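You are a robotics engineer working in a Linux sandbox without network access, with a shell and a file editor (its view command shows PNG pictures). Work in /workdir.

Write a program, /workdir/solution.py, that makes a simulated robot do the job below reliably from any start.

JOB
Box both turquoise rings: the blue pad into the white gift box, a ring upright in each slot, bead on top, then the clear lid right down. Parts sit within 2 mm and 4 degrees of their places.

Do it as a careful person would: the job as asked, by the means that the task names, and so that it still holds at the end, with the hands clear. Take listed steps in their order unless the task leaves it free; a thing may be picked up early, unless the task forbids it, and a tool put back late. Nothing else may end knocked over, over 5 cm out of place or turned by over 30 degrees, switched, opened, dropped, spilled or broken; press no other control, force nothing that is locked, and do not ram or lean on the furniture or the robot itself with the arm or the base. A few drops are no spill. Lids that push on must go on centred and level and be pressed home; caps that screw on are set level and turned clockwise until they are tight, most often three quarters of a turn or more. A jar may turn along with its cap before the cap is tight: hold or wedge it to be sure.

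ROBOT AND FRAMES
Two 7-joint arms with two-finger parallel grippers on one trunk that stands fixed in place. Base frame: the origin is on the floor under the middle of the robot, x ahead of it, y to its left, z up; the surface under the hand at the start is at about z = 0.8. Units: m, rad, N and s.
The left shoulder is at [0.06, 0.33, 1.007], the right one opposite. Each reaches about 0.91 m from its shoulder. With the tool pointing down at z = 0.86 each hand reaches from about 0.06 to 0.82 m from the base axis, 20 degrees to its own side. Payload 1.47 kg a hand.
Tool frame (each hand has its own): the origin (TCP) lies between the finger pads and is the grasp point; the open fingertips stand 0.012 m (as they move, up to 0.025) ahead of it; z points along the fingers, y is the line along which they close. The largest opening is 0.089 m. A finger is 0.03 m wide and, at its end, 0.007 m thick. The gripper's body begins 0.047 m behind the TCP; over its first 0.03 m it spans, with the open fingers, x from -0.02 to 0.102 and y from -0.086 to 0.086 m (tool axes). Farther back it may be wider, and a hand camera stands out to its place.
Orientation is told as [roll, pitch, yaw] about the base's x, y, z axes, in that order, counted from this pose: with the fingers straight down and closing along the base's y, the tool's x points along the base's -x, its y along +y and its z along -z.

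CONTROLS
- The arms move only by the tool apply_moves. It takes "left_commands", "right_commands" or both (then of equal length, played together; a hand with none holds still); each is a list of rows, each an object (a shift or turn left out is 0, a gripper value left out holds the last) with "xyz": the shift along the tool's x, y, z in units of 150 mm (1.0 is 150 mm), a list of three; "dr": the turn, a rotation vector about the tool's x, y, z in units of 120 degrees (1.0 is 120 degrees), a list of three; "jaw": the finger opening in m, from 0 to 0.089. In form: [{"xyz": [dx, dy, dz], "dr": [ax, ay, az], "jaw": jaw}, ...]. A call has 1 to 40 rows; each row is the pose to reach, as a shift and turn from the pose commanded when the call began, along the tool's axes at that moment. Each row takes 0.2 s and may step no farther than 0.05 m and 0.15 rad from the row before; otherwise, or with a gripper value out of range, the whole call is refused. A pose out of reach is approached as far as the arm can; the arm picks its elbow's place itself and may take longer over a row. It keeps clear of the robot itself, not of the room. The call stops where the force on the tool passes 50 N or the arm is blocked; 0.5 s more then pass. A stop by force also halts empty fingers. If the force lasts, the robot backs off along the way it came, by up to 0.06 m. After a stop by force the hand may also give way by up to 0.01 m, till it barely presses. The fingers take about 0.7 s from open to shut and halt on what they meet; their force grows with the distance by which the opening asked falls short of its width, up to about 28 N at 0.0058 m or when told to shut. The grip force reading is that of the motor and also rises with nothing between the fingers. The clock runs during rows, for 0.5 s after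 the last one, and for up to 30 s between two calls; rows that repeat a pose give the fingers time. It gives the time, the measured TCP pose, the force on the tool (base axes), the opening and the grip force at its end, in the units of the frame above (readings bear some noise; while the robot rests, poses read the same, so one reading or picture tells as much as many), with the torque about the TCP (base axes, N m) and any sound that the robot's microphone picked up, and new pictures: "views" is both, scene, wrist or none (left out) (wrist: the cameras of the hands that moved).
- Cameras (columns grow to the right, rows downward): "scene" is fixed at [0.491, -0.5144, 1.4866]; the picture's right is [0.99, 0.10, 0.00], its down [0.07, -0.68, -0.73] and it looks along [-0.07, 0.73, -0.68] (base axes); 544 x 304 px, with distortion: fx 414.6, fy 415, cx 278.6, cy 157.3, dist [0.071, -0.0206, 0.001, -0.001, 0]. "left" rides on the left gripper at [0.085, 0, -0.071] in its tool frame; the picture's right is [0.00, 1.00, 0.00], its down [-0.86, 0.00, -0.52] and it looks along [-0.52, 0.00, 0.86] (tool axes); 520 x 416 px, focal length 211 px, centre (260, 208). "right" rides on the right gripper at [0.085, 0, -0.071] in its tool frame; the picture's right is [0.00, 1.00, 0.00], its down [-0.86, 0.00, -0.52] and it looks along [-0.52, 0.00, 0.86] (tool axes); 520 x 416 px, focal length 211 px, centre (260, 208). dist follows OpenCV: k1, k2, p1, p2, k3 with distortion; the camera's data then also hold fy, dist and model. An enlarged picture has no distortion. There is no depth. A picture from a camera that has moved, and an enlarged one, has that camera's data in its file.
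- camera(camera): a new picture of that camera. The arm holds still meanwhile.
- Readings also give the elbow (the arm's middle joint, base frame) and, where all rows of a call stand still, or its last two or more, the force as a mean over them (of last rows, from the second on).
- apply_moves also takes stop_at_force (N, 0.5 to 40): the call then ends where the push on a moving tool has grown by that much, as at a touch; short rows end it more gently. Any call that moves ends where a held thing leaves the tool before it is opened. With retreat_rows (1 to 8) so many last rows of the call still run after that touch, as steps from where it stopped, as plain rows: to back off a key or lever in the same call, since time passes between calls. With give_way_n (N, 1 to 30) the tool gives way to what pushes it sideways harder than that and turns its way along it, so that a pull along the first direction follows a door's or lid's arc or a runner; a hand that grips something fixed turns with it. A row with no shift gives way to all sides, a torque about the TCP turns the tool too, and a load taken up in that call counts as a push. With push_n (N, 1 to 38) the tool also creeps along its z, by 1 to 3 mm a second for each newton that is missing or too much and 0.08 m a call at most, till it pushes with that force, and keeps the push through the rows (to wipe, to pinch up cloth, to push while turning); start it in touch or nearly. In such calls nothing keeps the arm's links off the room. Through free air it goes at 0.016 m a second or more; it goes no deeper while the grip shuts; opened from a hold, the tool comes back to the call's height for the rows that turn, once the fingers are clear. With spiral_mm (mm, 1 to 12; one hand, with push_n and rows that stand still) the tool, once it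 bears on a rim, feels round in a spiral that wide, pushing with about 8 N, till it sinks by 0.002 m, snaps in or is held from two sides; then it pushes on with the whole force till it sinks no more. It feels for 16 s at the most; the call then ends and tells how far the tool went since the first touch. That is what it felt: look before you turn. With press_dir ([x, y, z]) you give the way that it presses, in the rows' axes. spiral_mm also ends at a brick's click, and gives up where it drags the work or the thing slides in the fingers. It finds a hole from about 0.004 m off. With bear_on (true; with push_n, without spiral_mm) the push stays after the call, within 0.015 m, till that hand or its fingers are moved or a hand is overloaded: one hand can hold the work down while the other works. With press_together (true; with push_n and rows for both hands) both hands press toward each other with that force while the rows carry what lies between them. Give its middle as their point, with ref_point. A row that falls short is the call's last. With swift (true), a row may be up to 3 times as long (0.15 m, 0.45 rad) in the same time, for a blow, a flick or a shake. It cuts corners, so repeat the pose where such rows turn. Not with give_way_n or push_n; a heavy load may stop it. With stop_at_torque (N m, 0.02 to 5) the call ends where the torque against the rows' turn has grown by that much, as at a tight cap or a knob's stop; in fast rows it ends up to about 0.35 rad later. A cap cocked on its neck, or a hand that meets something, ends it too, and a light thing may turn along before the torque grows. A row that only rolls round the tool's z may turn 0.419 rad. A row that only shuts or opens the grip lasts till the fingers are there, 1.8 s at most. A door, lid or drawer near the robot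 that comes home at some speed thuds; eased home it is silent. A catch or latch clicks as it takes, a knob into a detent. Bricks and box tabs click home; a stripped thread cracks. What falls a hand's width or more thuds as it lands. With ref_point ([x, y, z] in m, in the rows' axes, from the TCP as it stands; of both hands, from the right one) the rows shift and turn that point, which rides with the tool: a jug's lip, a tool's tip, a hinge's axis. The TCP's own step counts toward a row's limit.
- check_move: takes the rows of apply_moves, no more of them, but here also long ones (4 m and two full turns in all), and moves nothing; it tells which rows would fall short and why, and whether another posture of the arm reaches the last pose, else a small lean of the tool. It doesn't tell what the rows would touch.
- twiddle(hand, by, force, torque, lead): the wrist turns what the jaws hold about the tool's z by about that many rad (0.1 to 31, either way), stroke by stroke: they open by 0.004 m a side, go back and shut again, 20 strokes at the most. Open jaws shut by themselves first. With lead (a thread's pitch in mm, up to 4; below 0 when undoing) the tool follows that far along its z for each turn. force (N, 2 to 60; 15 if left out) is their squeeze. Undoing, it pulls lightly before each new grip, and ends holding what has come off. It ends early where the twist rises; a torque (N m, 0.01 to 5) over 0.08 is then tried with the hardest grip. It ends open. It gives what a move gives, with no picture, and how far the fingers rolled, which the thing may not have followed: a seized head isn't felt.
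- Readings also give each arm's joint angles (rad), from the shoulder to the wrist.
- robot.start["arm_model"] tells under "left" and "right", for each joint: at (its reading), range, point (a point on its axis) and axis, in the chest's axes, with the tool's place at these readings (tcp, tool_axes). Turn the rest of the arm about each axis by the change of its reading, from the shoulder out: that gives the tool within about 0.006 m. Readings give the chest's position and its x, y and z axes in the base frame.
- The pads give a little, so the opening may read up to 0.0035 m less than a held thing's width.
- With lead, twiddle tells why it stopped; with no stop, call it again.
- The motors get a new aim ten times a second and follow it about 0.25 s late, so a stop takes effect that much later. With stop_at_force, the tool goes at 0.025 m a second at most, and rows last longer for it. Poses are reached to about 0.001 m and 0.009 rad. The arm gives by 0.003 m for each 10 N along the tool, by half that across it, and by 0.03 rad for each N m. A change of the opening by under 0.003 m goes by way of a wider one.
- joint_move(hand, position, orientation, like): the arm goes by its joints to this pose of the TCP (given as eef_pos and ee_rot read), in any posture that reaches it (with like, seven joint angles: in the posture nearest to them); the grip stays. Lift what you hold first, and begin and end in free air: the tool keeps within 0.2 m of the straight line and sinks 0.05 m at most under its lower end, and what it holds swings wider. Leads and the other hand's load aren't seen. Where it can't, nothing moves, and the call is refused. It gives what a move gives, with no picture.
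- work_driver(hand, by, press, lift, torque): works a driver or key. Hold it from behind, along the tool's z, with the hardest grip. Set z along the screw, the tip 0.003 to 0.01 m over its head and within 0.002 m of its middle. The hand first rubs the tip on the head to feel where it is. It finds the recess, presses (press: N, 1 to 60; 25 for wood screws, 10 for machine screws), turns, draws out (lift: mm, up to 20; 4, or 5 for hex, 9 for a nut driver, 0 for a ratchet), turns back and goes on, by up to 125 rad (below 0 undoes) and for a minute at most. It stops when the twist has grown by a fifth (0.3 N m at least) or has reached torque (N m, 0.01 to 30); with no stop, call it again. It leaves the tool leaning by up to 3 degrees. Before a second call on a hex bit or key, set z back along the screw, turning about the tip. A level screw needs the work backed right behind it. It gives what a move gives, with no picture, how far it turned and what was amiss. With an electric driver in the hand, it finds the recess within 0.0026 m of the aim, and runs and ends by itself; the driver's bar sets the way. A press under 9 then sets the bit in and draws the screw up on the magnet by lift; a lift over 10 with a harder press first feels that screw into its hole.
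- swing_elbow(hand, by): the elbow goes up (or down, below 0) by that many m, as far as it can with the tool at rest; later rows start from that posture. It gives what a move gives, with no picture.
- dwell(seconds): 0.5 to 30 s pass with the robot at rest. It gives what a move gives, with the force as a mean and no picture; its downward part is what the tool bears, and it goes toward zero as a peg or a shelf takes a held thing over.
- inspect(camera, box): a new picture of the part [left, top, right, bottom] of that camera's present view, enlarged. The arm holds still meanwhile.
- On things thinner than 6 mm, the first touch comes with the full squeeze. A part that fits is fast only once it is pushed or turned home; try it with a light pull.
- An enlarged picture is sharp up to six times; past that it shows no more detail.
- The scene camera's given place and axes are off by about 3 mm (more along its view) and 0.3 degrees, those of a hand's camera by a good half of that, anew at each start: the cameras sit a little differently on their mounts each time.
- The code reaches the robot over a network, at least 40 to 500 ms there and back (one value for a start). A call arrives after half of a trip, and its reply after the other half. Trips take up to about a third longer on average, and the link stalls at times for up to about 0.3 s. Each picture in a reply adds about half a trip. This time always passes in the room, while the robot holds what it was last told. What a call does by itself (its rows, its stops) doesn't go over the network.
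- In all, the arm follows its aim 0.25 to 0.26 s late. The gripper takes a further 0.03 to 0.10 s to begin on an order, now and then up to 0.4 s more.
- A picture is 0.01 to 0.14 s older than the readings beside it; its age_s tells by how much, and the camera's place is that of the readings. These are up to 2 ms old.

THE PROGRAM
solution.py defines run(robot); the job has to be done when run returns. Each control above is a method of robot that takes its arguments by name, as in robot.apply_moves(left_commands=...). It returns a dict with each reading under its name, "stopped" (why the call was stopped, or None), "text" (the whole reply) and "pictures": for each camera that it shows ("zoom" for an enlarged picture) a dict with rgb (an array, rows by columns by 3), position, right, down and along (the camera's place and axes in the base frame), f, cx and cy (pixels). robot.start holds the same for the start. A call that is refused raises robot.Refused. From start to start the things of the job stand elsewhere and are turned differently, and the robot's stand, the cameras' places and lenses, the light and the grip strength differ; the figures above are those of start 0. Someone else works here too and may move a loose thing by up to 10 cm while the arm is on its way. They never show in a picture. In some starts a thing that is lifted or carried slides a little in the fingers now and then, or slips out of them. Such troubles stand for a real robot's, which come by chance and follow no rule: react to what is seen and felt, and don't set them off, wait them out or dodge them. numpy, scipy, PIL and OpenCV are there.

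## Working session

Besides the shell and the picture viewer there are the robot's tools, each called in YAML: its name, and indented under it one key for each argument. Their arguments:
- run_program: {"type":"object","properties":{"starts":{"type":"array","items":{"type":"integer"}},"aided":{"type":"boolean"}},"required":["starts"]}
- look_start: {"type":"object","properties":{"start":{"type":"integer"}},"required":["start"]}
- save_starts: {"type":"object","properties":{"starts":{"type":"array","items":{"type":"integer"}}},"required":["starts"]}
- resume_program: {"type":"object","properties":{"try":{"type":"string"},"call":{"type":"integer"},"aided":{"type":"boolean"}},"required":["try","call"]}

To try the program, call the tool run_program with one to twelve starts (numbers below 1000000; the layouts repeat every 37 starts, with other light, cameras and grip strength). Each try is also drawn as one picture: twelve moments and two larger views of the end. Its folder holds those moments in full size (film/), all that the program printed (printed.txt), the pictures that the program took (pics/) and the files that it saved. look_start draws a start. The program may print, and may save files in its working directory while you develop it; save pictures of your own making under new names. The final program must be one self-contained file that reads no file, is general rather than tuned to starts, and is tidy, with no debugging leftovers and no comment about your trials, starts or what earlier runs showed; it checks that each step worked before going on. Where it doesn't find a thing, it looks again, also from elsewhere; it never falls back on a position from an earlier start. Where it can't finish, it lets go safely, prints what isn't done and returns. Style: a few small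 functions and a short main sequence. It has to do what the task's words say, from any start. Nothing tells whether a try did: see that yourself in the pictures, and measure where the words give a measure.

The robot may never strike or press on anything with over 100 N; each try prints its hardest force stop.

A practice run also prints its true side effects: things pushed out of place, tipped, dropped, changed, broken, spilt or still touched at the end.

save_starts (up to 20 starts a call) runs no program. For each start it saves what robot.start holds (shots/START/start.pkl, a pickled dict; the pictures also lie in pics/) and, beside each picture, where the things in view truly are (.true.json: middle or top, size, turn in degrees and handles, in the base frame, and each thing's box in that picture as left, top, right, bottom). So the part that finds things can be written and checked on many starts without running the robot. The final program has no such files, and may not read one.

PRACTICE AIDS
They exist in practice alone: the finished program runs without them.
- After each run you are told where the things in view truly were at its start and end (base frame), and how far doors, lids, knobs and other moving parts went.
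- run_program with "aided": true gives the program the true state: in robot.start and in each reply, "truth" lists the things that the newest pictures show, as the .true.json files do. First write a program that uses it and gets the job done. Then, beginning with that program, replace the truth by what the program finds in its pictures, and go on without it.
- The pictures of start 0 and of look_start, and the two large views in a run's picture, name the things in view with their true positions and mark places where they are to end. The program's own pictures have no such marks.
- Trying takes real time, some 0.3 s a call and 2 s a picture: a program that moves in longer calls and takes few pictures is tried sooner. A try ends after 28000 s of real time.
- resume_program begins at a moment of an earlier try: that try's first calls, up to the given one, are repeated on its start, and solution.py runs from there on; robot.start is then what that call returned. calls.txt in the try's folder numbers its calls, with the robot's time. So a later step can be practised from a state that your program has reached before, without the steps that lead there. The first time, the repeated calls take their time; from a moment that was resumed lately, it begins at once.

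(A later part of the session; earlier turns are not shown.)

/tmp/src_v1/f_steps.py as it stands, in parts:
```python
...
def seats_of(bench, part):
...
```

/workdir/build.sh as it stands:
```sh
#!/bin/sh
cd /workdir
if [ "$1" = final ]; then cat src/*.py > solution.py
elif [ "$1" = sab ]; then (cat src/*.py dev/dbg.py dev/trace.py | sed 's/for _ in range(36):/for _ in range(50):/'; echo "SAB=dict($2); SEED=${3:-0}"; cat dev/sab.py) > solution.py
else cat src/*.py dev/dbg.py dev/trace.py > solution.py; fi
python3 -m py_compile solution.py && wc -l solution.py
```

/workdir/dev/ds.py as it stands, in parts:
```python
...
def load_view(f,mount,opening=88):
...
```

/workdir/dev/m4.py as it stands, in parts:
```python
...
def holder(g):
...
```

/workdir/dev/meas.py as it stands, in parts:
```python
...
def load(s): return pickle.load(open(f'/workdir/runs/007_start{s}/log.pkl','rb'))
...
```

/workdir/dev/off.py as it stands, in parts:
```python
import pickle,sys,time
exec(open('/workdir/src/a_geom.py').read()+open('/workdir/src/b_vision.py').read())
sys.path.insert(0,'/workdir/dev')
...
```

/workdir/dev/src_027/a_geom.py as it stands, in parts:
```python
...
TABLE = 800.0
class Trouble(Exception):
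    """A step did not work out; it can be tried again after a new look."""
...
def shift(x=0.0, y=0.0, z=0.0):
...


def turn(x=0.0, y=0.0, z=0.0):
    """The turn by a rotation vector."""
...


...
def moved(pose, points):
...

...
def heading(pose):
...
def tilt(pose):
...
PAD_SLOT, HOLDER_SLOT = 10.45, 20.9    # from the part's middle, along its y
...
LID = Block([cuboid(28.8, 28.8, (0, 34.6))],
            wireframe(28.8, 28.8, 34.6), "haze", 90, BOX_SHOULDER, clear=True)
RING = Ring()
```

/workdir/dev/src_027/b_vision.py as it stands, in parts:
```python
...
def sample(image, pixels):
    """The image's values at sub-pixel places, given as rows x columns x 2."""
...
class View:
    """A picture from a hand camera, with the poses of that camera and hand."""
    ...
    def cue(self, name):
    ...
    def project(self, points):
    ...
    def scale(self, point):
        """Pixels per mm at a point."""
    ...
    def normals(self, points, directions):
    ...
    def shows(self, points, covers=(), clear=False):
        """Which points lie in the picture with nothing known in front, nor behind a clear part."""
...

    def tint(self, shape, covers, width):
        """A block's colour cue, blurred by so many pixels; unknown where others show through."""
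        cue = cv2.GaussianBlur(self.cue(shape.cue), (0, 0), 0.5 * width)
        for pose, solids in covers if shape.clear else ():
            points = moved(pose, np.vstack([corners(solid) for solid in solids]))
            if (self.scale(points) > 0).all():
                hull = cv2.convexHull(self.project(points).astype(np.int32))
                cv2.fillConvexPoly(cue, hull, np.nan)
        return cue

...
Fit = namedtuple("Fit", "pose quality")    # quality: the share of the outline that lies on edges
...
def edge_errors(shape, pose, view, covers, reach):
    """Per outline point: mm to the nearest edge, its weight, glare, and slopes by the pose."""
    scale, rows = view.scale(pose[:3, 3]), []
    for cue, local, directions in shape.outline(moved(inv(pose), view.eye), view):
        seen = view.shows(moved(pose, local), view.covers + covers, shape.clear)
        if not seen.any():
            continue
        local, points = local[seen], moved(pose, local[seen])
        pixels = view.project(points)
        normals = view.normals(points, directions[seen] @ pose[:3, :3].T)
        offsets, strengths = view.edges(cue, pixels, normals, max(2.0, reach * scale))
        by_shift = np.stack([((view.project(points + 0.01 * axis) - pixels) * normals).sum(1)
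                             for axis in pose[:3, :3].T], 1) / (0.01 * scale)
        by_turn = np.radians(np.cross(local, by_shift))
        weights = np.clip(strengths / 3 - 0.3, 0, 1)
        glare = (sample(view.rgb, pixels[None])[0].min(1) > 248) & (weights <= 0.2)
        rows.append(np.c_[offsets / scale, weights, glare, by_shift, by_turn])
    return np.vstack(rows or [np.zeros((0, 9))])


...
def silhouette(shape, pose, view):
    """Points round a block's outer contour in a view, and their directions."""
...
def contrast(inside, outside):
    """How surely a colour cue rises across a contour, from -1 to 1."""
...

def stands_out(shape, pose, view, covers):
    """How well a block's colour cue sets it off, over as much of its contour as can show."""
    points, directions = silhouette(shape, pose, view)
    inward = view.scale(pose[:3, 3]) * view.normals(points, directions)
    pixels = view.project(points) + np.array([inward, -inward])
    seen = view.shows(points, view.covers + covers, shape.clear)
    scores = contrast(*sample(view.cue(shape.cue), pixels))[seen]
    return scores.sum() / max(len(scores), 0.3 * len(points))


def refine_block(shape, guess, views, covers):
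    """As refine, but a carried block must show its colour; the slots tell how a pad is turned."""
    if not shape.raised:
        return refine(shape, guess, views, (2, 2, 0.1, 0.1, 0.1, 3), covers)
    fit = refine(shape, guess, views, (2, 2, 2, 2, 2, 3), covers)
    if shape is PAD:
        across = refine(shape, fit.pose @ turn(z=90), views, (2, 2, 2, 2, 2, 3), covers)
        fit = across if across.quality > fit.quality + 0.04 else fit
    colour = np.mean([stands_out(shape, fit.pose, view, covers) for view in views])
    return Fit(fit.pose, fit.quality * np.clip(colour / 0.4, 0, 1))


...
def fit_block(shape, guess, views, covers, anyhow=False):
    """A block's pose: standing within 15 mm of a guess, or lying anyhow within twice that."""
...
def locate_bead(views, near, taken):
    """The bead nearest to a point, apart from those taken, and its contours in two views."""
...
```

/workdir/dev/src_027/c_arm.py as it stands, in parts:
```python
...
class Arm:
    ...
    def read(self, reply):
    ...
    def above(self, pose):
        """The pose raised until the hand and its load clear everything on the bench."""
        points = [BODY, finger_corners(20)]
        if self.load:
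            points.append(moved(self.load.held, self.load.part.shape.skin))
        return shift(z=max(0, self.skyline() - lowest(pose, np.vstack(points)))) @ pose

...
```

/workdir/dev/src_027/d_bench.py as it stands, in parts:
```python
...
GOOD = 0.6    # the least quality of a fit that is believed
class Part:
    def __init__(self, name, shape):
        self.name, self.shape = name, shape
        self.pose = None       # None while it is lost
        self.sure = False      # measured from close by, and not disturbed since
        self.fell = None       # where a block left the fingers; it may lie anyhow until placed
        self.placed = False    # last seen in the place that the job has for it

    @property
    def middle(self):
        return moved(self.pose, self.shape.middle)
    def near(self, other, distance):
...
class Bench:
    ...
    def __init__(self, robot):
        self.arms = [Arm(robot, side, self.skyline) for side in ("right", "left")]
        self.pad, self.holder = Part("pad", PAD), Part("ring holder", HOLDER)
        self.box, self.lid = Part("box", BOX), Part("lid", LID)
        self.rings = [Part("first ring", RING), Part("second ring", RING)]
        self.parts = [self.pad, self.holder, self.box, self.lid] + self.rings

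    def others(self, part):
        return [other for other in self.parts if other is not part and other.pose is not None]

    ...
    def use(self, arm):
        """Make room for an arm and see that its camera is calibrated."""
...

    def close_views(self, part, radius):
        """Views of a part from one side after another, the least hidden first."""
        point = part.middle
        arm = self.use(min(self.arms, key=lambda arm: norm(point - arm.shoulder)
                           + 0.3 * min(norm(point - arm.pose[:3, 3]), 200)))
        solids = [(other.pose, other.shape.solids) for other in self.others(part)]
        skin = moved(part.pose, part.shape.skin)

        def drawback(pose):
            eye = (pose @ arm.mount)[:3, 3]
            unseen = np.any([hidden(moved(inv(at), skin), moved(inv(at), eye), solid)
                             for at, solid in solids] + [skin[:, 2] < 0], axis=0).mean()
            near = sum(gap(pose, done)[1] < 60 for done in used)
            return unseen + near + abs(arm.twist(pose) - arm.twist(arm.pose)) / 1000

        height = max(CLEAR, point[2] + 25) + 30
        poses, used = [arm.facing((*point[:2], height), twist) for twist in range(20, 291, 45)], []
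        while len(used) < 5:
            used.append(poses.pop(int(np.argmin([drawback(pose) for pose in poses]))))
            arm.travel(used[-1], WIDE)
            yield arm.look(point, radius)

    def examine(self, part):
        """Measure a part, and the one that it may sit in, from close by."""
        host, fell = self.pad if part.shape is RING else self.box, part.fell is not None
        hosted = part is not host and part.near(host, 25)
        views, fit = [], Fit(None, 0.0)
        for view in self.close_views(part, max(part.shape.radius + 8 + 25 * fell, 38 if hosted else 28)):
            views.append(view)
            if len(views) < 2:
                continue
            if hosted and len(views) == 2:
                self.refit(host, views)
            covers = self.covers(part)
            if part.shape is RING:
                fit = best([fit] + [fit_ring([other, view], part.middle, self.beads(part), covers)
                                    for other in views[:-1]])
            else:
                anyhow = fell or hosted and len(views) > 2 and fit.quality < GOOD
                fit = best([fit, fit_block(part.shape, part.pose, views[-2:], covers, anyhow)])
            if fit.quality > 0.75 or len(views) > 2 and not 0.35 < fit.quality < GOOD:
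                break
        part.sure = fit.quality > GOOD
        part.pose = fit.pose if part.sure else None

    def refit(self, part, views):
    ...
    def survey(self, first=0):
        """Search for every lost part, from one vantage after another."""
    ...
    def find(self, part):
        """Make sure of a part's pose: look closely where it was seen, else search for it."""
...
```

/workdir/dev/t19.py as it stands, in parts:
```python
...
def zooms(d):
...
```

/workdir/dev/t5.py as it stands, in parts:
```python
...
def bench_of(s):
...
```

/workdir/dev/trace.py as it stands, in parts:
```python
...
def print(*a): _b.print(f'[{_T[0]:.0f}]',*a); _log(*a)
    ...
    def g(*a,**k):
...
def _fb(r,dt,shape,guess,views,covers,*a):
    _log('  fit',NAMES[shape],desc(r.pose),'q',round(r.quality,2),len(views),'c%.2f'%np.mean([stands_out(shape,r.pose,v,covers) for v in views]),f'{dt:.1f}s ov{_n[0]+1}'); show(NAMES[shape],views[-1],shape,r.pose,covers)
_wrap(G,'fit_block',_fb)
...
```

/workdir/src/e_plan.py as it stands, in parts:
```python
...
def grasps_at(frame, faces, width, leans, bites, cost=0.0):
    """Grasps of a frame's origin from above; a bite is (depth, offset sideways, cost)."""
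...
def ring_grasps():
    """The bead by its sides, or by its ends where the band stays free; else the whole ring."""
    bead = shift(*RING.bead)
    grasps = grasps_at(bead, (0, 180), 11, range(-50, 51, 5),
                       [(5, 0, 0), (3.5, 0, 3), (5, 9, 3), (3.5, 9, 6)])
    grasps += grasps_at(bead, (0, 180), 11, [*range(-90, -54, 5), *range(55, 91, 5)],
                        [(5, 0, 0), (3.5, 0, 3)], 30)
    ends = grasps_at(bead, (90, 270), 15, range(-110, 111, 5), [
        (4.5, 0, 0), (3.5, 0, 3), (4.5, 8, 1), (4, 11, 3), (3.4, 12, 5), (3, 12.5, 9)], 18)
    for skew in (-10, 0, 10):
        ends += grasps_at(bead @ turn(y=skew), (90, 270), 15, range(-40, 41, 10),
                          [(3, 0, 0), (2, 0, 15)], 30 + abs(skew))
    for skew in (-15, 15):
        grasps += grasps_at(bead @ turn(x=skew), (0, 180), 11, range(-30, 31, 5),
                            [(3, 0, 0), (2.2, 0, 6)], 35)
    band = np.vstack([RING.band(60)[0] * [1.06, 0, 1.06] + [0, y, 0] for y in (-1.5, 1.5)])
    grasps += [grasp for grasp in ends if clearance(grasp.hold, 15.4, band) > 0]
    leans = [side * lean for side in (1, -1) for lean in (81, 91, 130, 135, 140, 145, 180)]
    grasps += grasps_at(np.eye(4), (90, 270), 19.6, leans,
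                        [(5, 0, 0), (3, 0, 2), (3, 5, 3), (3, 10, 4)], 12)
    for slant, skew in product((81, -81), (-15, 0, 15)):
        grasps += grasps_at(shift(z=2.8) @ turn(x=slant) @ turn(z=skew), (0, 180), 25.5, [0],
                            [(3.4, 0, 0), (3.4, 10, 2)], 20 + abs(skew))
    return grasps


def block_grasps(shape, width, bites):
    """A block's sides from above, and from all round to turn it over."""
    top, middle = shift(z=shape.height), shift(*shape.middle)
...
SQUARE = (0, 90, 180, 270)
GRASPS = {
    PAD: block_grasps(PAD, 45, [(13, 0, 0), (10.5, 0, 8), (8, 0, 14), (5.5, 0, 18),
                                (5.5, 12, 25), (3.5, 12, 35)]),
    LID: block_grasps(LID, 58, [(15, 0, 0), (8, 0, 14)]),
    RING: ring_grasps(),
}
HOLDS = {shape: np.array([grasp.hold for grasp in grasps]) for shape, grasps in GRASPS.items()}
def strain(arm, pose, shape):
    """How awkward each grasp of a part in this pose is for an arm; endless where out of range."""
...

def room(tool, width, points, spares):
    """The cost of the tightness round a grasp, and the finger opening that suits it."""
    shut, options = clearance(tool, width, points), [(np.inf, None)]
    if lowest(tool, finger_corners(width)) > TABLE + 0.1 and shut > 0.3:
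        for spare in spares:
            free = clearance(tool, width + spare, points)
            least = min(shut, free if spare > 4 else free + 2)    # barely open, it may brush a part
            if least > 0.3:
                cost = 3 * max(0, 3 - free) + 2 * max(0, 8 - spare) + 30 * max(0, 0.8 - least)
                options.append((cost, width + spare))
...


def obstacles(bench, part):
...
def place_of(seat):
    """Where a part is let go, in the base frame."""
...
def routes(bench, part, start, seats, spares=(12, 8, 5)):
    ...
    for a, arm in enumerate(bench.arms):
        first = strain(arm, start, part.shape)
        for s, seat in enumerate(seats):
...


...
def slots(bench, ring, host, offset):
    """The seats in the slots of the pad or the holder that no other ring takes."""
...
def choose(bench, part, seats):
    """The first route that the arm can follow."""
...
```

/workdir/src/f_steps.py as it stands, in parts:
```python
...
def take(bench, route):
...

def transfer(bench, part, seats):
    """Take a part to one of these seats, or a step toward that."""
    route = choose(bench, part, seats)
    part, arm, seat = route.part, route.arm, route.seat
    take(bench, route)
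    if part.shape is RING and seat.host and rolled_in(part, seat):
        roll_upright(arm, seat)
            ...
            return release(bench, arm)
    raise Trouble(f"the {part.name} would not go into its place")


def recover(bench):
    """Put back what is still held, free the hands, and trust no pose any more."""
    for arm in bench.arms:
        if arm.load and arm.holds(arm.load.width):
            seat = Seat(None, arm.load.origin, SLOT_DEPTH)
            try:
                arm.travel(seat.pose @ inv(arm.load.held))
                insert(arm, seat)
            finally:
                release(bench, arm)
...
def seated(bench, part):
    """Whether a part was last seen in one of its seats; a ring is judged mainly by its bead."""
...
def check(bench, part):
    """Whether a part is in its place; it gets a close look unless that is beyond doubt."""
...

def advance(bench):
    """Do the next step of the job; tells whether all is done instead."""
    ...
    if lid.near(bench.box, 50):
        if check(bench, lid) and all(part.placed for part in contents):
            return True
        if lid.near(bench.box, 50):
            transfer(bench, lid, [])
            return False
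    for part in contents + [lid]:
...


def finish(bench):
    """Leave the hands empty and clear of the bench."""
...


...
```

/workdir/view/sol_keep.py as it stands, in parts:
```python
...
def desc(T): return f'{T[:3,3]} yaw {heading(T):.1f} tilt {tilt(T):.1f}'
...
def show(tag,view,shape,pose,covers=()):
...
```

View /workdir/view/a.png

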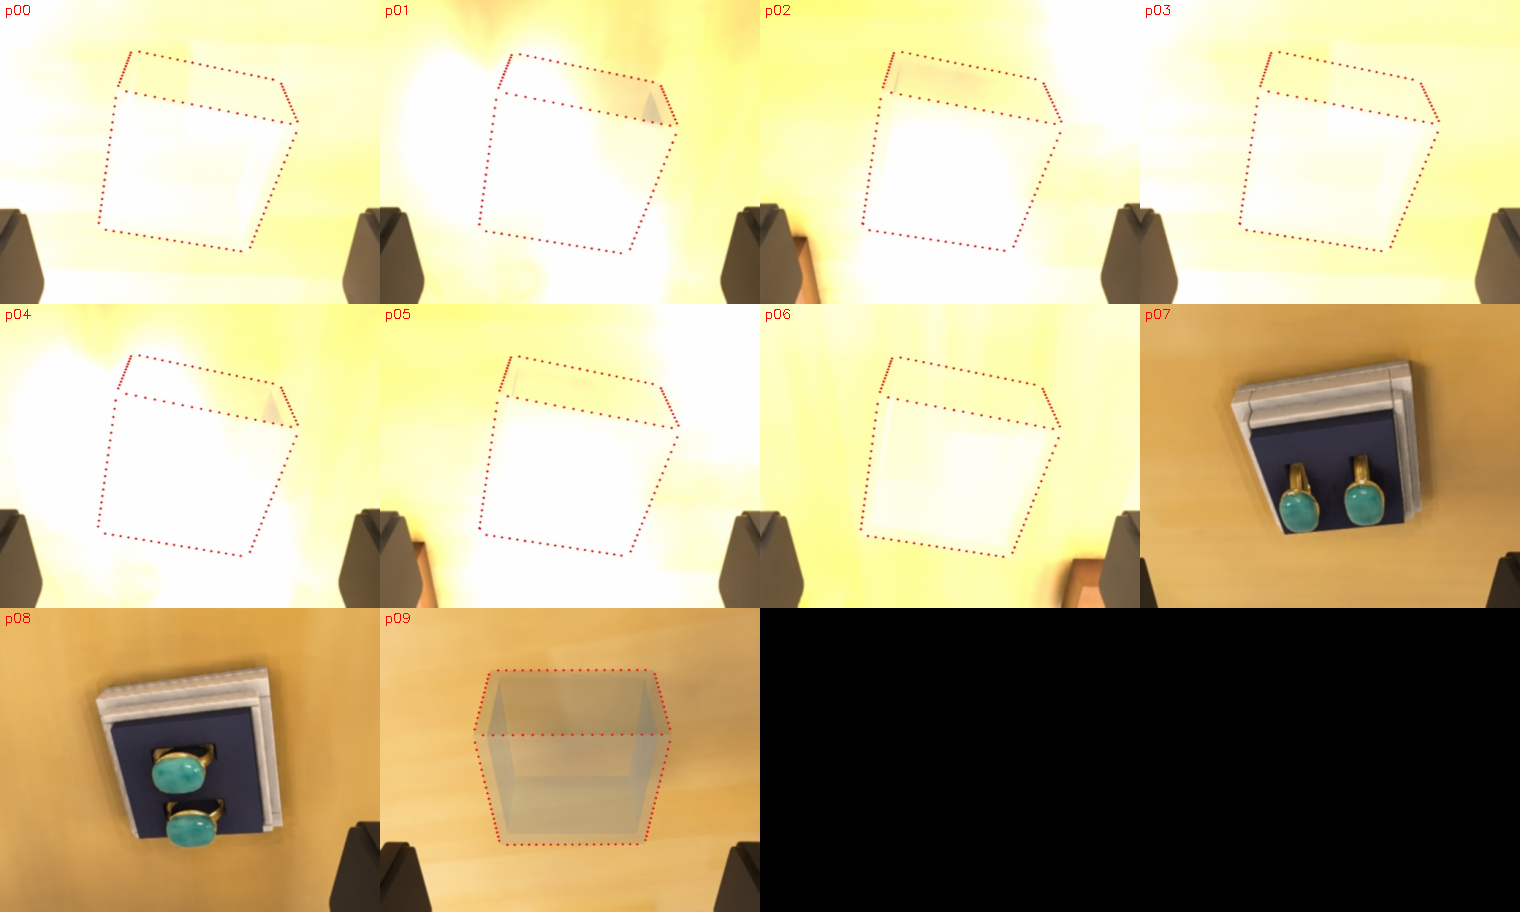

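```bash
cd /workdir && grep -n "stands_out" src/*.py dev/*.py | grep -v "^dev/src" && python3 - <<'E'
p='src/b_vision.py'; s=open(p).read()
old=s[s.index("def stands_out("):s.index("def refine_block(")]
new='''def stands_out(shape, pose, views, covers):
    """How well a block's colour cue sets it off, over as much of its contour as can show."""
    scores, count = [], 0
    for view in views:
        points, directions = silhouette(shape, pose, view)
        inward = view.scale(pose[:3, 3]) * view.normals(points, directions)
        pixels = view.project(points) + np.array([inward, -inward])
        seen = view.shows(points, view.covers + covers, shape.clear) & ~view.glares(pixels[1])
        scores += list(contrast(*sample(view.cue(shape.cue), pixels))[seen])
        count += len(points)
    return sum(scores) / max(len(scores), 0.3 * count)


'''
s=s.replace(old,new)
s=s.replace("""    colour = np.mean([stands_out(shape, fit.pose, view, covers) for view in views])
""","""    colour = stands_out(shape, fit.pose, views, covers)
""")
s=s.replace("""        glare = (sample(view.rgb, pixels[None])[0].min(1) > 248) & (weights <= 0.2)
""","""        glare = view.glares(pixels) & (weights <= 0.2)
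""")
s=s.replace("""    def tint(self, shape, covers, width):""","""    def glares(self, pixels):
        \"\"\"Which of these pixels are washed out.\"\"\"
        return sample(self.rgb, pixels[None])[0].min(1) > 248

    def tint(self, shape, covers, width):""")
open(p,'w').write(s)
p='dev/trace.py'; s=open(p).read()
s=s.replace("np.mean([stands_out(shape,r.pose,v,covers) for v in views])","stands_out(shape,r.pose,views,covers)")
open(p,'w').write(s)
E
cat > dev/t31.py <<'E'
exec(open('/workdir/dev/t19.py').read().split("if __name__=='__main__':\n    d=")[0])
d='runs/027_start55'; Z,ms=zooms(d)
lid=shift(624.2,-105.8,799.8)@turn(z=79.4); vs=[]
for z in Z:
    if 380<z[0]<402 or 725<z[0]<750:
        vs.append(View(*load_view(z[1],ms['right'])))
        for V in (vs[-1:],vs[-2:]):
            f=fit_block(LID,lid@shift(1,1,0),V,[])
            print(z[0],len(V),desc(f.pose),'q',round(f.quality,2),'c',round(stands_out(LID,f.pose,V,[]),2))
E
python3 dev/t31.py
```

```text
src/b_vision.py:242:def stands_out(shape, pose, view, covers):
src/b_vision.py:260:    colour = np.mean([stands_out(shape, fit.pose, view, covers) for view in views])
dev/t22.py:9:        rows.append([x['q'],r.quality,np.mean([stands_out(LID,r.pose,v,x['covers']) for v in V]),tilt(w.pose)>90,*st[:3,3],*turn_of(st)])
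dev/t31.py:9:            print(z[0],side,z[2][:70].strip(),'q',round(f.quality,2),'c',round(stands_out(LID,f.pose,v,[]),2),'sat',(v.rgb.min(2)>248).mean().round(2), v.eye.round(0))
dev/trace.py:35:    _log('  fit',NAMES[shape],desc(r.pose),'q',round(r.quality,2),len(views),'c%.2f'%np.mean([stands_out(shape,r.pose,v,covers) for v in views]),f'{dt:.1f}s ov{_n[0]+1}'); show(NAMES[shape],views[-1],shape,r.pose,covers)
385.6 1 [ 624.42 -106.29  799.74] yaw 79.4 tilt 0.3 q 0.69 c 0.36
385.6 1 [ 624.42 -106.29  799.74] yaw 79.4 tilt 0.3 q 0.69 c 0.36
391.6 1 [607.03 -93.33 800.14] yaw 109.6 tilt 0.7 q 0.19 c 0.27
391.6 2 [ 624.22 -106.15  799.76] yaw 79.6 tilt 0.3 q 0.41 c 0.23
398.9 1 [ 607.06 -103.23  799.55] yaw 80.0 tilt 0.7 q 0.41 c 0.35
398.9 2 [ 607.24 -102.99  799.69] yaw 79.8 tilt 0.3 q 0.21 c 0.22
727.6 1 [ 624.39 -106.28  799.96] yaw 79.4 tilt 0.2 q 0.82 c 0.4
727.6 2 [ 624.53 -105.99  799.85] yaw 79.7 tilt 0.2 q 0.54 c 0.29
733.5 1 [624.93 -98.84 800.37] yaw 78.3 tilt 0.2 q 0.24 c 0.3
733.5 2 [ 624.17 -106.34  800.06] yaw 79.5 tilt 0.4 q 0.52 c 0.3
740.8 1 [ 607.61 -102.89  799.38] yaw 79.7 tilt 0.3 q 0.41 c 0.38
740.8 2 [ 608.09 -103.06  800.25] yaw 79.7 tilt 0.3 q 0.18 c 0.25
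748.5 1 [ 624.66 -106.01  800.22] yaw 79.5 tilt 0.2 q 0.97 c 0.52
748.5 2 [ 624.62 -105.6   799.82] yaw 79.7 tilt 0.4 q 0.86 c 0.4
```

```bash
cd /workdir && python3 - <<'E'
p='src/c_arm.py'; s=open(p).read()
s=s.replace("""        if self.load:
            points.append(moved(self.load.held, self.load.part.shape.skin))
""","""        if self.load:    # it may slide down in the fingers
            shape, down = self.load.part.shape, pose[2, :3]
            points.append(moved(self.load.held, shape.skin) - down * shape.radius / 4)
""".replace("down","up",2).replace("slide up","slide down").replace("- down *","- up *"))
open(p,'w').write(s)

p='src/d_bench.py'; s=open(p).read()
s=s.replace("""        self.placed = False    # last seen in the place that the job has for it
""","""        self.placed = False    # last seen in the place that the job has for it
        self.views = []        # from the latest close look
        self.missed_by = None  # the arm whose close look did not show it
""")
s=s.replace("""        self.parts = [self.pad, self.holder, self.box, self.lid] + self.rings
""","""        self.parts = [self.pad, self.holder, self.box, self.lid] + self.rings
        self.flops = []        # the tool's poses at grasps that came to nothing
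        self.reopenings = 0
""")
s=s.replace('''    def close_views(self, part, radius):
        """Views of a part from one side after another, the least hidden first."""
        point = part.middle
        arm = self.use(min(self.arms, key=lambda arm: norm(point - arm.shoulder)
                           + 0.3 * min(norm(point - arm.pose[:3, 3]), 200)))
''','''    def observer(self, part):
        """The arm that is best placed to look at a part."""
        return self.use(min(self.arms, key=lambda arm: norm(part.middle - arm.shoulder)
                            + 0.3 * min(norm(part.middle - arm.pose[:3, 3]), 200)
                            + 170 * (arm is part.missed_by)))

    def close_views(self, arm, part, radius):
        """Views of a part from one side after another, the least hidden first."""
        point = part.middle
''')
s=s.replace("""        views, fit = [], Fit(None, 0.0)
        for view in self.close_views(part, max(part.shape.radius + 8 + 25 * fell, 38 if hosted else 28)):
""","""        radius = max(part.shape.radius + 8 + 25 * fell, 38 if hosted else 28)
        arm, views, fit = self.observer(part), [], Fit(None, 0.0)
        for view in self.close_views(arm, part, radius):
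""")
s=s.replace("""        part.sure = fit.quality > GOOD
        part.pose = fit.pose if part.sure else None
""","""        part.sure, part.views = fit.quality > GOOD, views[-2:]
        part.pose, part.missed_by = (fit.pose, None) if part.sure else (None, arm)
""")
open(p,'w').write(s)

p='src/e_plan.py'; s=open(p).read()
s=s.replace('''def room(tool''','''def staleness(bench, pose, shape):
    """The cost of each grasp of a part in this pose for being like those that came to nothing."""
    tools = pose @ HOLDS[shape]
    cost = np.zeros(len(tools))
    for flop in bench.flops:
        step = inv(flop) @ tools
        alike = (norm(step[:, :3, 3], axis=1) < 30) & (abs(step[:, 1, 1]) > 0.9)
        cost += alike * np.where(step[:, 2, 2] > 0.93, 20, 10)
    return np.where(cost < 45, cost, np.inf)


def room(tool''')
s=s.replace("first = strain(arm, start, part.shape)","first = strain(arm, start, part.shape) + staleness(bench, start, part.shape)")
open(p,'w').write(s)

p='src/f_steps.py'; s=open(p).read()
s=s.replace('''def transfer(bench, part, seats):
    """Take a part to one of these seats, or a step toward that."""
    route = choose(bench, part, seats)
    part, arm, seat = route.part, route.arm, route.seat
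    take(bench, route)
''','''def put(bench, route):
    part, arm, seat = route.part, route.arm, route.seat
''')
s=s.replace('''    raise Trouble(f"the {part.name} would not go into its place")

''','''    raise Trouble(f"the {part.name} would not go into its place")


def transfer(bench, part, seats):
    """Take a part to one of these seats, or a step toward that."""
    route = choose(bench, part, seats)
    bench.flops.append(route.part.pose @ route.grasp.hold)
    take(bench, route)
    put(bench, route)
    bench.flops.pop()

''')
s=s.replace('''def advance(bench):''','''def check_beads(bench):
    """Through the closed lid, the beads must still show over the slots."""
    lid, beads = bench.lid, []
    places = np.array([moved(lid.pose @ turn(z=yaw), (PAD_SLOT, 0, 23)) for yaw in SQUARE])
    for ring in bench.rings:
        bead, _ = locate_bead(lid.views, lid.middle, beads)
        if bead is not None and bench.reopenings < 2:
            beads.append(bead)
            ring.placed &= norm(places - bead, axis=1).min() < 7


def advance(bench):''')
s=s.replace('''        if check(bench, lid) and all(part.placed for part in contents):
            return True
        if lid.near(bench.box, 50):
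            transfer(bench, lid, [])
''','''        if check(bench, lid):
            check_beads(bench)
            if all(part.placed for part in contents):
                return True
            bench.reopenings += 1
        if lid.near(bench.box, 50):
            transfer(bench, lid, [])
''')
open(p,'w').write(s)
E
grep -n -A7 "def above" src/c_arm.py; cat dev/t5.py dev/t27.py
```

```text
132:    def above(self, pose):
133-        """The pose raised until the hand and its load clear everything on the bench."""
134-        points = [BODY, finger_corners(20)]
135-        if self.load:    # it may slide down in the fingers
136-            shape, up = self.load.part.shape, pose[2, :3]
137-            points.append(moved(self.load.held, shape.skin) - up * shape.radius / 4)
138-        return shift(z=max(0, self.skyline() - lowest(pose, np.vstack(points)))) @ pose
139-
import json,pickle,time,sys
exec(''.join(open(f'/workdir/src/{n}.py').read() for n in('a_geom','b_vision','c_arm','d_bench','e_plan','f_steps')))
np.set_printoptions(precision=1,suppress=True,linewidth=170)
Arm.reaches=lambda s,p:True
Bench.use=lambda s,a:a
class R: pass
def bench_of(s):
    r=R(); r.start=pickle.load(open(f'shots/{s}/start.pkl','rb')); b=Bench(r); th={}
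    for c in ['scene','left','right']:
        for t in json.load(open(f'shots/{s}/pics/000_{c}.true.json'))['things']: th[(t['name'],tuple(t['centre']))]=t
    k=0
    for t in th.values():
        x,y,z=np.array(t['centre'])*1000
        p={'gift box':b.box,'slotted pad':b.pad,'clear lid':b.lid,'ring holder':b.holder}.get(t['name'])
        if p: p.pose=shift(x,y,800.3)@turn(z=t['yaw'])
        elif t['name']=='turquoise ring':
            b.rings[k].pose=shift(x,y,z)@turn(z=t['yaw'])@turn(x=t.get('tilt',0))@shift(z=-3); k+=1
            if t.get('tilt',0)>70: b.rings[k-1].pose[2,3]=803.5
    return b
def sim(b):
    out=[]
    for part in [b.pad,*b.rings,b.lid]:
        for _ in range(4):
            if seated(b,part): break
            try: r=choose(b,part,seats_of(b,part))
            except Trouble as e: out.append('FAIL '+part.name); break
            e=[p@r.grasp.hold for p in(part.pose,place_of(r.seat))]
            out.append(f"{part.name[:3]}>{r.seat.host.name[:3] if r.seat.host else 'tab'}:{r.arm.side[0]}w{r.grasp.width:.0f}c{r.cost-r.seat.cost:.0f}l{180-tilt(e[0]):.0f}/{180-tilt(e[1]):.0f}")
            part.pose=shift(z=-r.seat.drop)@place_of(r.seat)
            if 100<tilt(part.pose)<110: part.pose=shift(z=-5.2)@part.pose@turn(x=-24*np.sign(part.pose[2,1]))
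    return ' '.join(out)
if __name__=='__main__':
  for s in range(37):
    b=bench_of(s)
    if any(p.pose is None for p in b.parts): print(s,'missing'); continue
    t=time.time(); print(s,sim(b),f'{time.time()-t:.0f}s',flush=True)
exec(open('/workdir/dev/t5.py').read().split("if __name__")[0])
rng=np.random.default_rng(1)
for n in range(37):
    b=bench_of(n)
    if any(p.pose is None for p in b.parts): continue
    seat=min(seats_of(b,b.pad),key=lambda s:s.cost); b.pad.pose=b.box.pose@seat.pose
    A,B=b.rings; sg=rng.choice([-1,1]); B.pose=b.pad.pose@shift(y=-10.45*sg,z=18.3); B.placed=True
    A.pose=b.pad.pose@shift(y=10.45*sg,z=18.3)@turn(y=rng.choice([-53,53]))
    try: r=choose(b,A,seats_of(b,A))
    except Trouble: r=None
    if r and r.part is A and not r.seat.host is None and rolled_in(A,r.seat):
        e=[q@r.grasp.hold for q in(A.pose,place_of(r.seat))]
        print(n,'roll',r.grasp.cost,[round(180-tilt(x)) for x in e],[round(lowest(x,BODY)) for x in e]); continue
    info=[]
    for arm in b.arms:
        st=strain(arm,A.pose,RING); ok=np.flatnonzero(st<np.inf)
        pts=obstacles(b,A)
        free=[k for k in ok if room(A.pose@GRASPS[RING][k].hold,GRASPS[RING][k].width,pts,(12,8,5,3.5))[1]]
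        info.append((len(ok),len(free)))
    bead=A.pose[:3,2]
    print(n,b.box.pose[:2,3],'bead dir',round(np.degrees(np.arctan2(bead[1],bead[0]))),info,r and (r.part.name,round(r.cost),r.grasp.width,r.opening))
```

```bash
cd /workdir && python3 - <<'E'
p='src/f_steps.py'; s=open(p).read()
old=s[s.index("def check_beads("):s.index("def finish(")]
new='''def check_beads(bench):
    """Through the closed lid, the beads must still show over the slots."""
    lid, beads = bench.lid, []
    places = np.array([moved(lid.pose @ turn(z=yaw), (PAD_SLOT, 0, 23)) for yaw in SQUARE])
    for _ in bench.rings:
        bead, _ = locate_bead(lid.views, lid.middle, beads)
        beads += [] if bead is None else [bead]
    if bench.reopenings < 2 and any(norm(places - bead, axis=1).min() > 7 for bead in beads):
        bench.reopenings += 1
        for ring in bench.rings:
            ring.placed = False


def advance(bench):
    """Do the next step of the job; tells whether all is done instead."""
    lid = bench.lid
    if any(part.pose is None for part in bench.parts if part is not bench.holder):
        bench.survey()
    if lid.fell is not None:
        bench.find(lid)
    contents = [bench.pad] + sorted(bench.rings, key=lambda ring: not ring.near(bench.box, 55))
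    if lid.near(bench.box, 50) and check(bench, lid):
        check_beads(bench)
        if all(part.placed for part in contents):
            return True
    if lid.near(bench.box, 50):
        transfer(bench, lid, [])
        return False
    for part in contents + [lid]:
        if not check(bench, part):
            transfer(bench, part, seats_of(bench, part))
            break
    return False


'''
s=s.replace(old,new)
open(p,'w').write(s)
E
nproc; cat > dev/t32.py <<'E'
# planner on randomly dropped rings
exec(open('/workdir/dev/t5.py').read().split("if __name__")[0])
from multiprocessing import Pool
def inside(P,part,m=0.2):
    L=moved(inv(part.pose),P)
    return any(((L>lo-m)&(L<hi+m)).all(1).any() for lo,hi in part.shape.solids)
def scenario(k):
    rng=np.random.default_rng(k); n=k%37
    b=bench_of(n)
    if any(p.pose is None for p in b.parts): return None
    seat=min(seats_of(b,b.pad),key=lambda s:s.cost); b.pad.pose=b.box.pose@seat.pose; b.pad.placed=True
    if rng.random()<.5: b.rings.reverse()
    A,B=b.rings; sg=rng.choice([-1,1])
    if rng.random()<.5: B.pose=b.pad.pose@shift(y=-10.45*sg,z=18.3); B.placed=True
    start=A.pose[:2,3].copy()
    for _ in range(200):
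        u=rng.choice([0,1,rng.random()],p=[.3,.2,.5]); xy=start+u*(b.box.pose[:2,3]-start)+rng.normal(0,rng.choice([10,30]),2)
        kind=rng.choice(['lying','upside','upright'],p=[.65,.25,.1])
        R={'lying':turn(x=rng.choice([81,-81])),'upside':turn(x=180),'upright':np.eye(4)}[kind]
        R=turn(z=rng.uniform(0,360))@R
        z,on=TABLE,'table'
        for p in (b.holder,b.lid,b.pad):
            if (abs(moved(inv(p.pose),[*xy,0])[:2])<p.shape.half-3).all(): z,on=p.pose[2,3]+p.shape.height,p.name
        h={'lying':3.5,'upside':15.6,'upright':9.8}[kind]
        A.pose=shift(*xy,z+h)@R
        P=moved(A.pose,RING.skin); P[:,2]=np.maximum(P[:,2],z+1)
        if not any(inside(P,p) for p in b.others(A)): return b,A,kind,on
def one(k):
    s=scenario(k)
    if s is None: return None
    b,A,kind,on=s; p0=A.pose.copy(); out=[]; t=time.time()
    for step in range(7):
        part=next((r for r in (A,b.rings[1]) if not seated(b,r)),None)
        if part is None or (part is not A and not any('sec' in o or 'fir' in o and False for o in [])) and seated(b,A): return k,kind,on,p0,True,out,time.time()-t
        try: r=choose(b,part,seats_of(b,part))
        except Trouble: return k,kind,on,p0,False,out,time.time()-t
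        out.append(f"{'A' if r.part is A else 'B'}>{r.seat.host.name[:4] if r.seat.host else 'tab'}:w{r.grasp.width:.0f}c{r.grasp.cost:.0f}o{r.opening-r.grasp.width:.0f}"+('!' if r.seat.cost>=300 else ''))
        q=shift(z=-r.seat.drop)@place_of(r.seat)
        if 100<tilt(q)<110: q=shift(z=-5.2)@q@turn(x=-24*np.sign(q[2,1]))
        r.part.pose=q; r.part.placed=False
    return k,kind,on,p0,False,out,time.time()-t
if __name__=='__main__':
    with Pool(int(sys.argv[2])) as P: res=[r for r in P.map(one,range(int(sys.argv[1])),4) if r]
    C=Counter((r[1],r[2]) for r in res); F=Counter((r[1],r[2]) for r in res if not r[4])
    for k in sorted(C): print(k,C[k],'fail',F[k],'steps',np.mean([len(r[5]) for r in res if (r[1],r[2])==k and r[4]] or [0]).round(1))
    print(len(res),sum(F.values()),'max time',max(r[6] for r in res))
    for r in [r for r in res if not r[4]][:45]: print(r[0],r[1],r[2],r[3][:2,3],'bead',round(np.degrees(np.arctan2(r[3][1,2],r[3][0,2]))),' '.join(r[5]))
E
time OMP_NUM_THREADS=1 OPENBLAS_NUM_THREADS=1 python3 dev/t32.py 300 $(nproc)
```

```text
2
(np.str_('lying'), 'pad') 22 fail 0 steps 1.5
(np.str_('lying'), 'ring holder') 9 fail 0 steps 1.3
(np.str_('lying'), 'table') 153 fail 2 steps 1.8
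(np.str_('upright'), 'pad') 3 fail 0 steps 1.0
(np.str_('upright'), 'ring holder') 4 fail 0 steps 1.0
(np.str_('upright'), 'table') 33 fail 0 steps 1.0
(np.str_('upside'), 'lid') 1 fail 0 steps 2.0
(np.str_('upside'), 'pad') 12 fail 0 steps 2.2
(np.str_('upside'), 'ring holder') 5 fail 0 steps 2.4
(np.str_('upside'), 'table') 58 fail 6 steps 2.4
300 8 max time 7.402252197265625
24 upside table [641.6 -35. ] bead 166 
69 lying table [706.3 -41.7] bead -26 
121 upside table [ 610.1 -185. ] bead 169 
147 upside table [626.   50.3] bead -60 
179 upside table [519.2  11.5] bead -106 
257 lying table [706.7 -34.5] bead -73 
259 upside table [571.1 116.4] bead -79 
281 upside table [648.5  26.2] bead 122 B>ring:w11c0o8
real	4m8.195s
user	8m8.394s
sys	0m0.511s
```

```bash
cd /workdir && grep -n "fit ring\|Trouble\|fit holder" runs/026_start32/trace.txt | tail -12 | cut -c1-160; cat > dev/t33.py <<'E'
exec(open('/workdir/dev/t32.py').read().split("if __name__=='__main__':\n    with")[0])
for k in map(int,sys.argv[1:]):
    b,A,kind,on=scenario(k)
    P=moved(A.pose,RING.skin)
    near=sorted((round(norm(P[:,None]-moved(o.pose,o.shape.skin)[None],axis=2).min(),1),o.name) for o in b.others(A))[:2]
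    pts=obstacles(b,A); info=[]
    free=np.array([room(A.pose@g.hold,g.width,pts,(12,8,5,3.5))[1] is not None for g in GRASPS[RING]])
    for arm in b.arms:
        ok=strain(arm,A.pose,RING)<np.inf
        info.append((ok.sum(),(ok&free).sum()))
    print(k,kind,A.pose[:2,3],near,'free',free.sum(),info,one(k)[4:6])
E
python3 dev/t33.py 24 69 121 147 179 257 259 281
```

```text
149:[758]   fit ring [666.98 -61.61 821.7 ] yaw 40.8 tilt 0.0 [666.98 -61.61 834.5 ] q 0.95 1.6s
152:[771] Trouble: no way to take hold of the second ring
157:[800]   fit ring [667.35 -61.83 822.43] yaw 37.8 tilt 0.0 [667.35 -61.83 835.23] q 0.92 2.0s
170:[863]   fit ring [681.86 -77.9  822.37] yaw 42.5 tilt 0.0 [681.86 -77.9  835.17] q 0.98 1.4s
172:[879]   fit ring [462.82 -41.14 821.09] yaw 94.3 tilt 88.4 [450.06 -42.05 821.45] q 0.91 1.5s
174:[892] Trouble: no way to take hold of the second ring
179:[919]   fit ring [681.64 -77.85 822.64] yaw 39.6 tilt 0.0 [681.64 -77.84 835.44] q 0.89 1.5s
181:[932]   fit ring [462.73 -41.73 819.78] yaw 93.6 tilt 83.4 [450.02 -42.05 821.26] q 0.87 2.0s
183:[945] Trouble: no way to take hold of the second ring
188:[970]   fit ring [681.77 -77.67 822.63] yaw 40.0 tilt 0.0 [681.77 -77.67 835.43] q 0.93 1.4s
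190:[985]   fit ring [462.76 -41.   821.46] yaw 94.0 tilt 89.3 [449.99 -41.87 821.62] q 0.93 1.8s
192:[998] Trouble: no way to take hold of the second ring
24 upside [641.6 -35. ] [(np.float64(1.8), 'box'), (np.float64(7.1), 'pad')] free 0 [(np.int64(47), np.int64(0)), (np.int64(39), np.int64(0))] (False, [])
69 lying [706.3 -41.7] [(np.float64(1.4), 'box'), (np.float64(7.9), 'pad')] free 36 [(np.int64(36), np.int64(0)), (np.int64(11), np.int64(0))] (False, [])
121 upside [ 610.1 -185. ] [(np.float64(2.0), 'box'), (np.float64(6.8), 'pad')] free 6 [(np.int64(47), np.int64(0)), (np.int64(23), np.int64(0))] (False, [])
147 upside [626.   50.3] [(np.float64(4.6), 'box'), (np.float64(10.9), 'pad')] free 0 [(np.int64(46), np.int64(0)), (np.int64(35), np.int64(0))] (False, [])
179 upside [519.2  11.5] [(np.float64(2.4), 'ring holder'), (np.float64(120.3), 'second ring')] free 6 [(np.int64(35), np.int64(0)), (np.int64(64), np.int64(0))] (False, [])
257 lying [706.7 -34.5] [(np.float64(9.5), 'box'), (np.float64(17.1), 'pad')] free 28 [(np.int64(1), np.int64(0)), (np.int64(7), np.int64(0))] (False, [])
259 upside [571.1 116.4] [(np.float64(5.9), 'box'), (np.float64(12.7), 'pad')] free 0 [(np.int64(35), np.int64(0)), (np.int64(35), np.int64(0))] (False, [])
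281 upside [648.5  26.2] [(np.float64(2.5), 'box'), (np.float64(8.1), 'pad')] free 0 [(np.int64(24), np.int64(0)), (np.int64(35), np.int64(0))] (False, ['B>ring:w11c0o8'])
```

```bash
cd /workdir && grep -n "fit holder\|fit box\|fit pad" runs/026_start32/trace.txt | tail -32 | cut -c1-100 | awk '!s[$3]++' ; grep "fit holder" runs/026_start32/trace.txt | head -3; cat > dev/t34.py <<'E'
exec(open('/workdir/dev/t32.py').read().split("if __name__=='__main__':\n    with")[0])
b=bench_of(32); print(b.holder.pose[:3,3],heading(b.holder.pose))
seat=min(seats_of(b,b.pad),key=lambda s:s.cost); b.pad.pose=b.box.pose@seat.pose
A,B=b.rings; B.pose=b.pad.pose@shift(y=10.45,z=18.3); B.placed=True
for z,t in (821.09,88.4),(819.78,83.4),(821.46,89.3),(821.6,81):
    A.pose=shift(462.8,-41.1,z)@turn(z=94)@turn(x=-t)
    pts=obstacles(b,A)
    free=np.array([room(A.pose@g.hold,g.width,pts,(12,8,5,3.5))[1] is not None for g in GRASPS[RING]])
    print(moved(A.pose,RING.bead),Counter(g.width for g,f in zip(GRASPS[RING],free) if f),[Counter(g.width for g,f in zip(GRASPS[RING],free&(strain(a,A.pose,RING)<np.inf)) if f) for a in b.arms])
    try: r=choose(b,A,seats_of(b,A)); print(r.seat.host and r.seat.host.name,r.grasp.width,r.grasp.cost,r.cost)
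    except Trouble as e: print(e)
E
python3 dev/t34.py
```

```text
86:[422]   fit box [797.61 -96.87 800.3 ] yaw 4.4 tilt 0.0 q 0.35 1 c0.42 0.7s ov56
92:[443]   fit pad [674.37 -69.66 803.86] yaw 43.8 tilt 0.4 q 0.97 2 c0.83 2.4s ov62
128:[650]   fit holder [470.28 -40.04 800.27] yaw 85.0 tilt 0.0 q 0.84 1 c0.63 1.1s ov81
[18]   fit holder [471.1  -40.72 800.3 ] yaw 85.1 tilt 0.0 q 0.81 1 c0.59 1.2s ov2
[18]   fit holder [471.1  -40.71 800.3 ] yaw 85.1 tilt 0.0 q 0.79 1 c0.59 1.0s ov3
[18]   fit holder [ 761.34 -120.39  800.3 ] yaw 1.7 tilt 0.0 q 0.36 1 c0.30 0.9s ov4
[471.  -40.  800.3] -95.0
[450.  -42.  821.4] Counter() [Counter(), Counter()]
no way to take hold of the first ring
[450.1 -42.  821.3] Counter() [Counter(), Counter()]
no way to take hold of the first ring
[450.  -42.  821.6] Counter() [Counter(), Counter()]
no way to take hold of the first ring
[450.2 -42.  823.6] Counter({15: 92}) [Counter({15: 55}), Counter({15: 55})]
ring holder 15 27 80.23918432172582
```

```bash
cd /workdir && python3 - <<'E'
p='src/e_plan.py'; s=open(p).read()
old=s[s.index("    leans = [side * lean for side"):s.index("    return grasps\n\n\ndef block_grasps")]
new='''    leans = [side * lean for side in (1, -1) for lean in (81, 91, 130, 135, 140, 145, 180)]
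    grasps += grasps_at(np.eye(4), (90, 270), 19.6, leans,
                        [(5, 0, 0), (3, 0, 2), (3, 5, 3), (3, 10, 4), (2, 0, 20), (1, 0, 30)], 12)
    leans = [side * lean for side in (1, -1) for lean in (51, 61, 71, 101, 111, 155, 165, 195, 205)]
    grasps += grasps_at(np.eye(4), (90, 270), 19.6, leans, [(5, 0, 0), (3, 6, 3), (2, 12, 9)], 45)
    for slant, skew in product((81, -81), (-15, 0, 15)):
        frame = shift(z=2.8) @ turn(x=slant) @ turn(z=skew)
        grasps += grasps_at(frame, (0, 180), 25.5, [0],
                            [(3.4, 0, 0), (3.4, 10, 2), (2, 0, 25)], 20 + abs(skew))
        grasps += grasps_at(frame, (0, 180), 25.5, (-30, -15, 15, 30), [(-2, 10, 0)], 50 + abs(skew))
'''
s=s.replace(old,new)
open(p,'w').write(s)
E
python3 dev/t34.py;  python3 dev/t33.py 24 69 121 147 179 257 259 281
```

```text
[471.  -40.  800.3] -95.0
[450.  -42.  821.4] Counter({25.5: 18, 19.6: 6}) [Counter({25.5: 11, 19.6: 6}), Counter({25.5: 9, 19.6: 6})]
None 25.5 50 149.3974323273897
[450.1 -42.  821.3] Counter({25.5: 20}) [Counter({25.5: 13}), Counter({25.5: 10})]
None 25.5 50 144.67113571871528
[450.  -42.  821.6] Counter({25.5: 18, 19.6: 12}) [Counter({19.6: 12, 25.5: 11}), Counter({19.6: 12, 25.5: 9})]
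None 25.5 50 148.5999193547603
[450.2 -42.  823.6] Counter({15: 92, 25.5: 34, 19.6: 14}) [Counter({15: 55, 25.5: 22, 19.6: 14}), Counter({15: 55, 25.5: 17, 19.6: 14})]
ring holder 15 27 80.23918432172582
24 upside [641.6 -35. ] [(np.float64(1.8), 'box'), (np.float64(7.1), 'pad')] free 12 [(np.int64(103), np.int64(5)), (np.int64(95), np.int64(5))] (True, ['A>tab:w20c42o12', 'A>ring:w15c23o8', 'A>pad:w11c0o8'])
69 lying [706.3 -41.7] [(np.float64(1.4), 'box'), (np.float64(7.9), 'pad')] free 38 [(np.int64(67), np.int64(1)), (np.int64(21), np.int64(0))] (True, ['A>tab:w26c65o8', 'A>pad:w15c23o8'])
121 upside [ 610.1 -185. ] [(np.float64(2.0), 'box'), (np.float64(6.8), 'pad')] free 28 [(np.int64(139), np.int64(13)), (np.int64(59), np.int64(9))] (True, ['A>tab:w20c54o12', 'A>pad:w15c23o8'])
147 upside [626.   50.3] [(np.float64(4.6), 'box'), (np.float64(10.9), 'pad')] free 8 [(np.int64(113), np.int64(8)), (np.int64(69), np.int64(0))] (True, ['A>tab:w20c54o4', 'A>pad:w15c23o8'])
179 upside [519.2  11.5] [(np.float64(2.4), 'ring holder'), (np.float64(120.3), 'second ring')] free 30 [(np.int64(87), np.int64(6)), (np.int64(164), np.int64(14))] (True, ['A>tab:w20c42o5', 'A>ring:w15c23o8', 'A>pad:w11c0o8'])
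257 lying [706.7 -34.5] [(np.float64(9.5), 'box'), (np.float64(17.1), 'pad')] free 54 [(np.int64(17), np.int64(8)), (np.int64(27), np.int64(4))] (True, ['A>tab:w26c50o8', 'A>pad:w15c23o8'])
259 upside [571.1 116.4] [(np.float64(5.9), 'box'), (np.float64(12.7), 'pad')] free 0 [(np.int64(67), np.int64(0)), (np.int64(87), np.int64(0))] (False, [])
281 upside [648.5  26.2] [(np.float64(2.5), 'box'), (np.float64(8.1), 'pad')] free 0 [(np.int64(44), np.int64(0)), (np.int64(67), np.int64(0))] (False, ['B>ring:w11c0o8'])
```

```bash
cd /workdir && python3 - <<'E'
p='src/e_plan.py'; s=open(p).read()
s=s.replace("""        grasps += grasps_at(frame, (0, 180), 25.5, (-30, -15, 15, 30), [(-2, 10, 0)], 50 + abs(skew))
""","""        grasps += grasps_at(frame, (0, 180), 25.5, (-24, -12, 12, 24),
                            [(2.4, 12, 0), (1.6, 12, 5)], 50 + abs(skew))
""")
open(p,'w').write(s)
E
python3 dev/t34.py;  python3 dev/t33.py 69 257; ./build.sh
```

```text
[471.  -40.  800.3] -95.0
[450.  -42.  821.4] Counter({19.6: 6}) [Counter({19.6: 6}), Counter({19.6: 6})]
None 19.6 42 155.69107916996103
[450.1 -42.  821.3] Counter() [Counter(), Counter()]
no way to take hold of the first ring
[450.  -42.  821.6] Counter({19.6: 12}) [Counter({19.6: 12}), Counter({19.6: 12})]
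None 19.6 32 152.9875331191272
[450.2 -42.  823.6] Counter({15: 92, 25.5: 48, 19.6: 14}) [Counter({15: 55, 25.5: 31, 19.6: 14}), Counter({15: 55, 25.5: 24, 19.6: 14})]
ring holder 15 27 80.23918432172582
69 lying [706.3 -41.7] [(np.float64(1.4), 'box'), (np.float64(7.9), 'pad')] free 44 [(np.int64(79), np.int64(4)), (np.int64(21), np.int64(0))] (True, ['A>tab:w26c65o8', 'A>pad:w15c23o8'])
257 lying [706.7 -34.5] [(np.float64(9.5), 'box'), (np.float64(17.1), 'pad')] free 64 [(np.int64(39), np.int64(20)), (np.int64(38), np.int64(9))] (True, ['A>tab:w26c50o8', 'A>pad:w15c23o8'])
1646 solution.py
```

```bash
cd /workdir && python3 - <<'E'
p='src/e_plan.py'; s=open(p).read()
s=s.replace("""    grasps += grasps_at(np.eye(4), (90, 270), 19.6, leans,
                        [(5, 0, 0), (3, 0, 2), (3, 5, 3), (3, 10, 4), (2, 0, 20), (1, 0, 30)], 12)
""","""    grasps += grasps_at(np.eye(4), (90, 270), 19.6, leans, [
        (5, 0, 0), (3, 0, 2), (3, 5, 3), (3, 10, 4), (2, 0, 20), (1, 0, 30), (0, 0, 45)], 12)
""")
open(p,'w').write(s)
E
python3 dev/t34.py | head -5; ./build.sh
```

```text
[471.  -40.  800.3] -95.0
[450.  -42.  821.4] Counter({19.6: 10}) [Counter({19.6: 10}), Counter({19.6: 10})]
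None 19.6 57 146.9597336456205
[450.1 -42.  821.3] Counter({19.6: 2}) [Counter({19.6: 2}), Counter({19.6: 2})]
None 19.6 57 151.26120456439827
1646 solution.py
```

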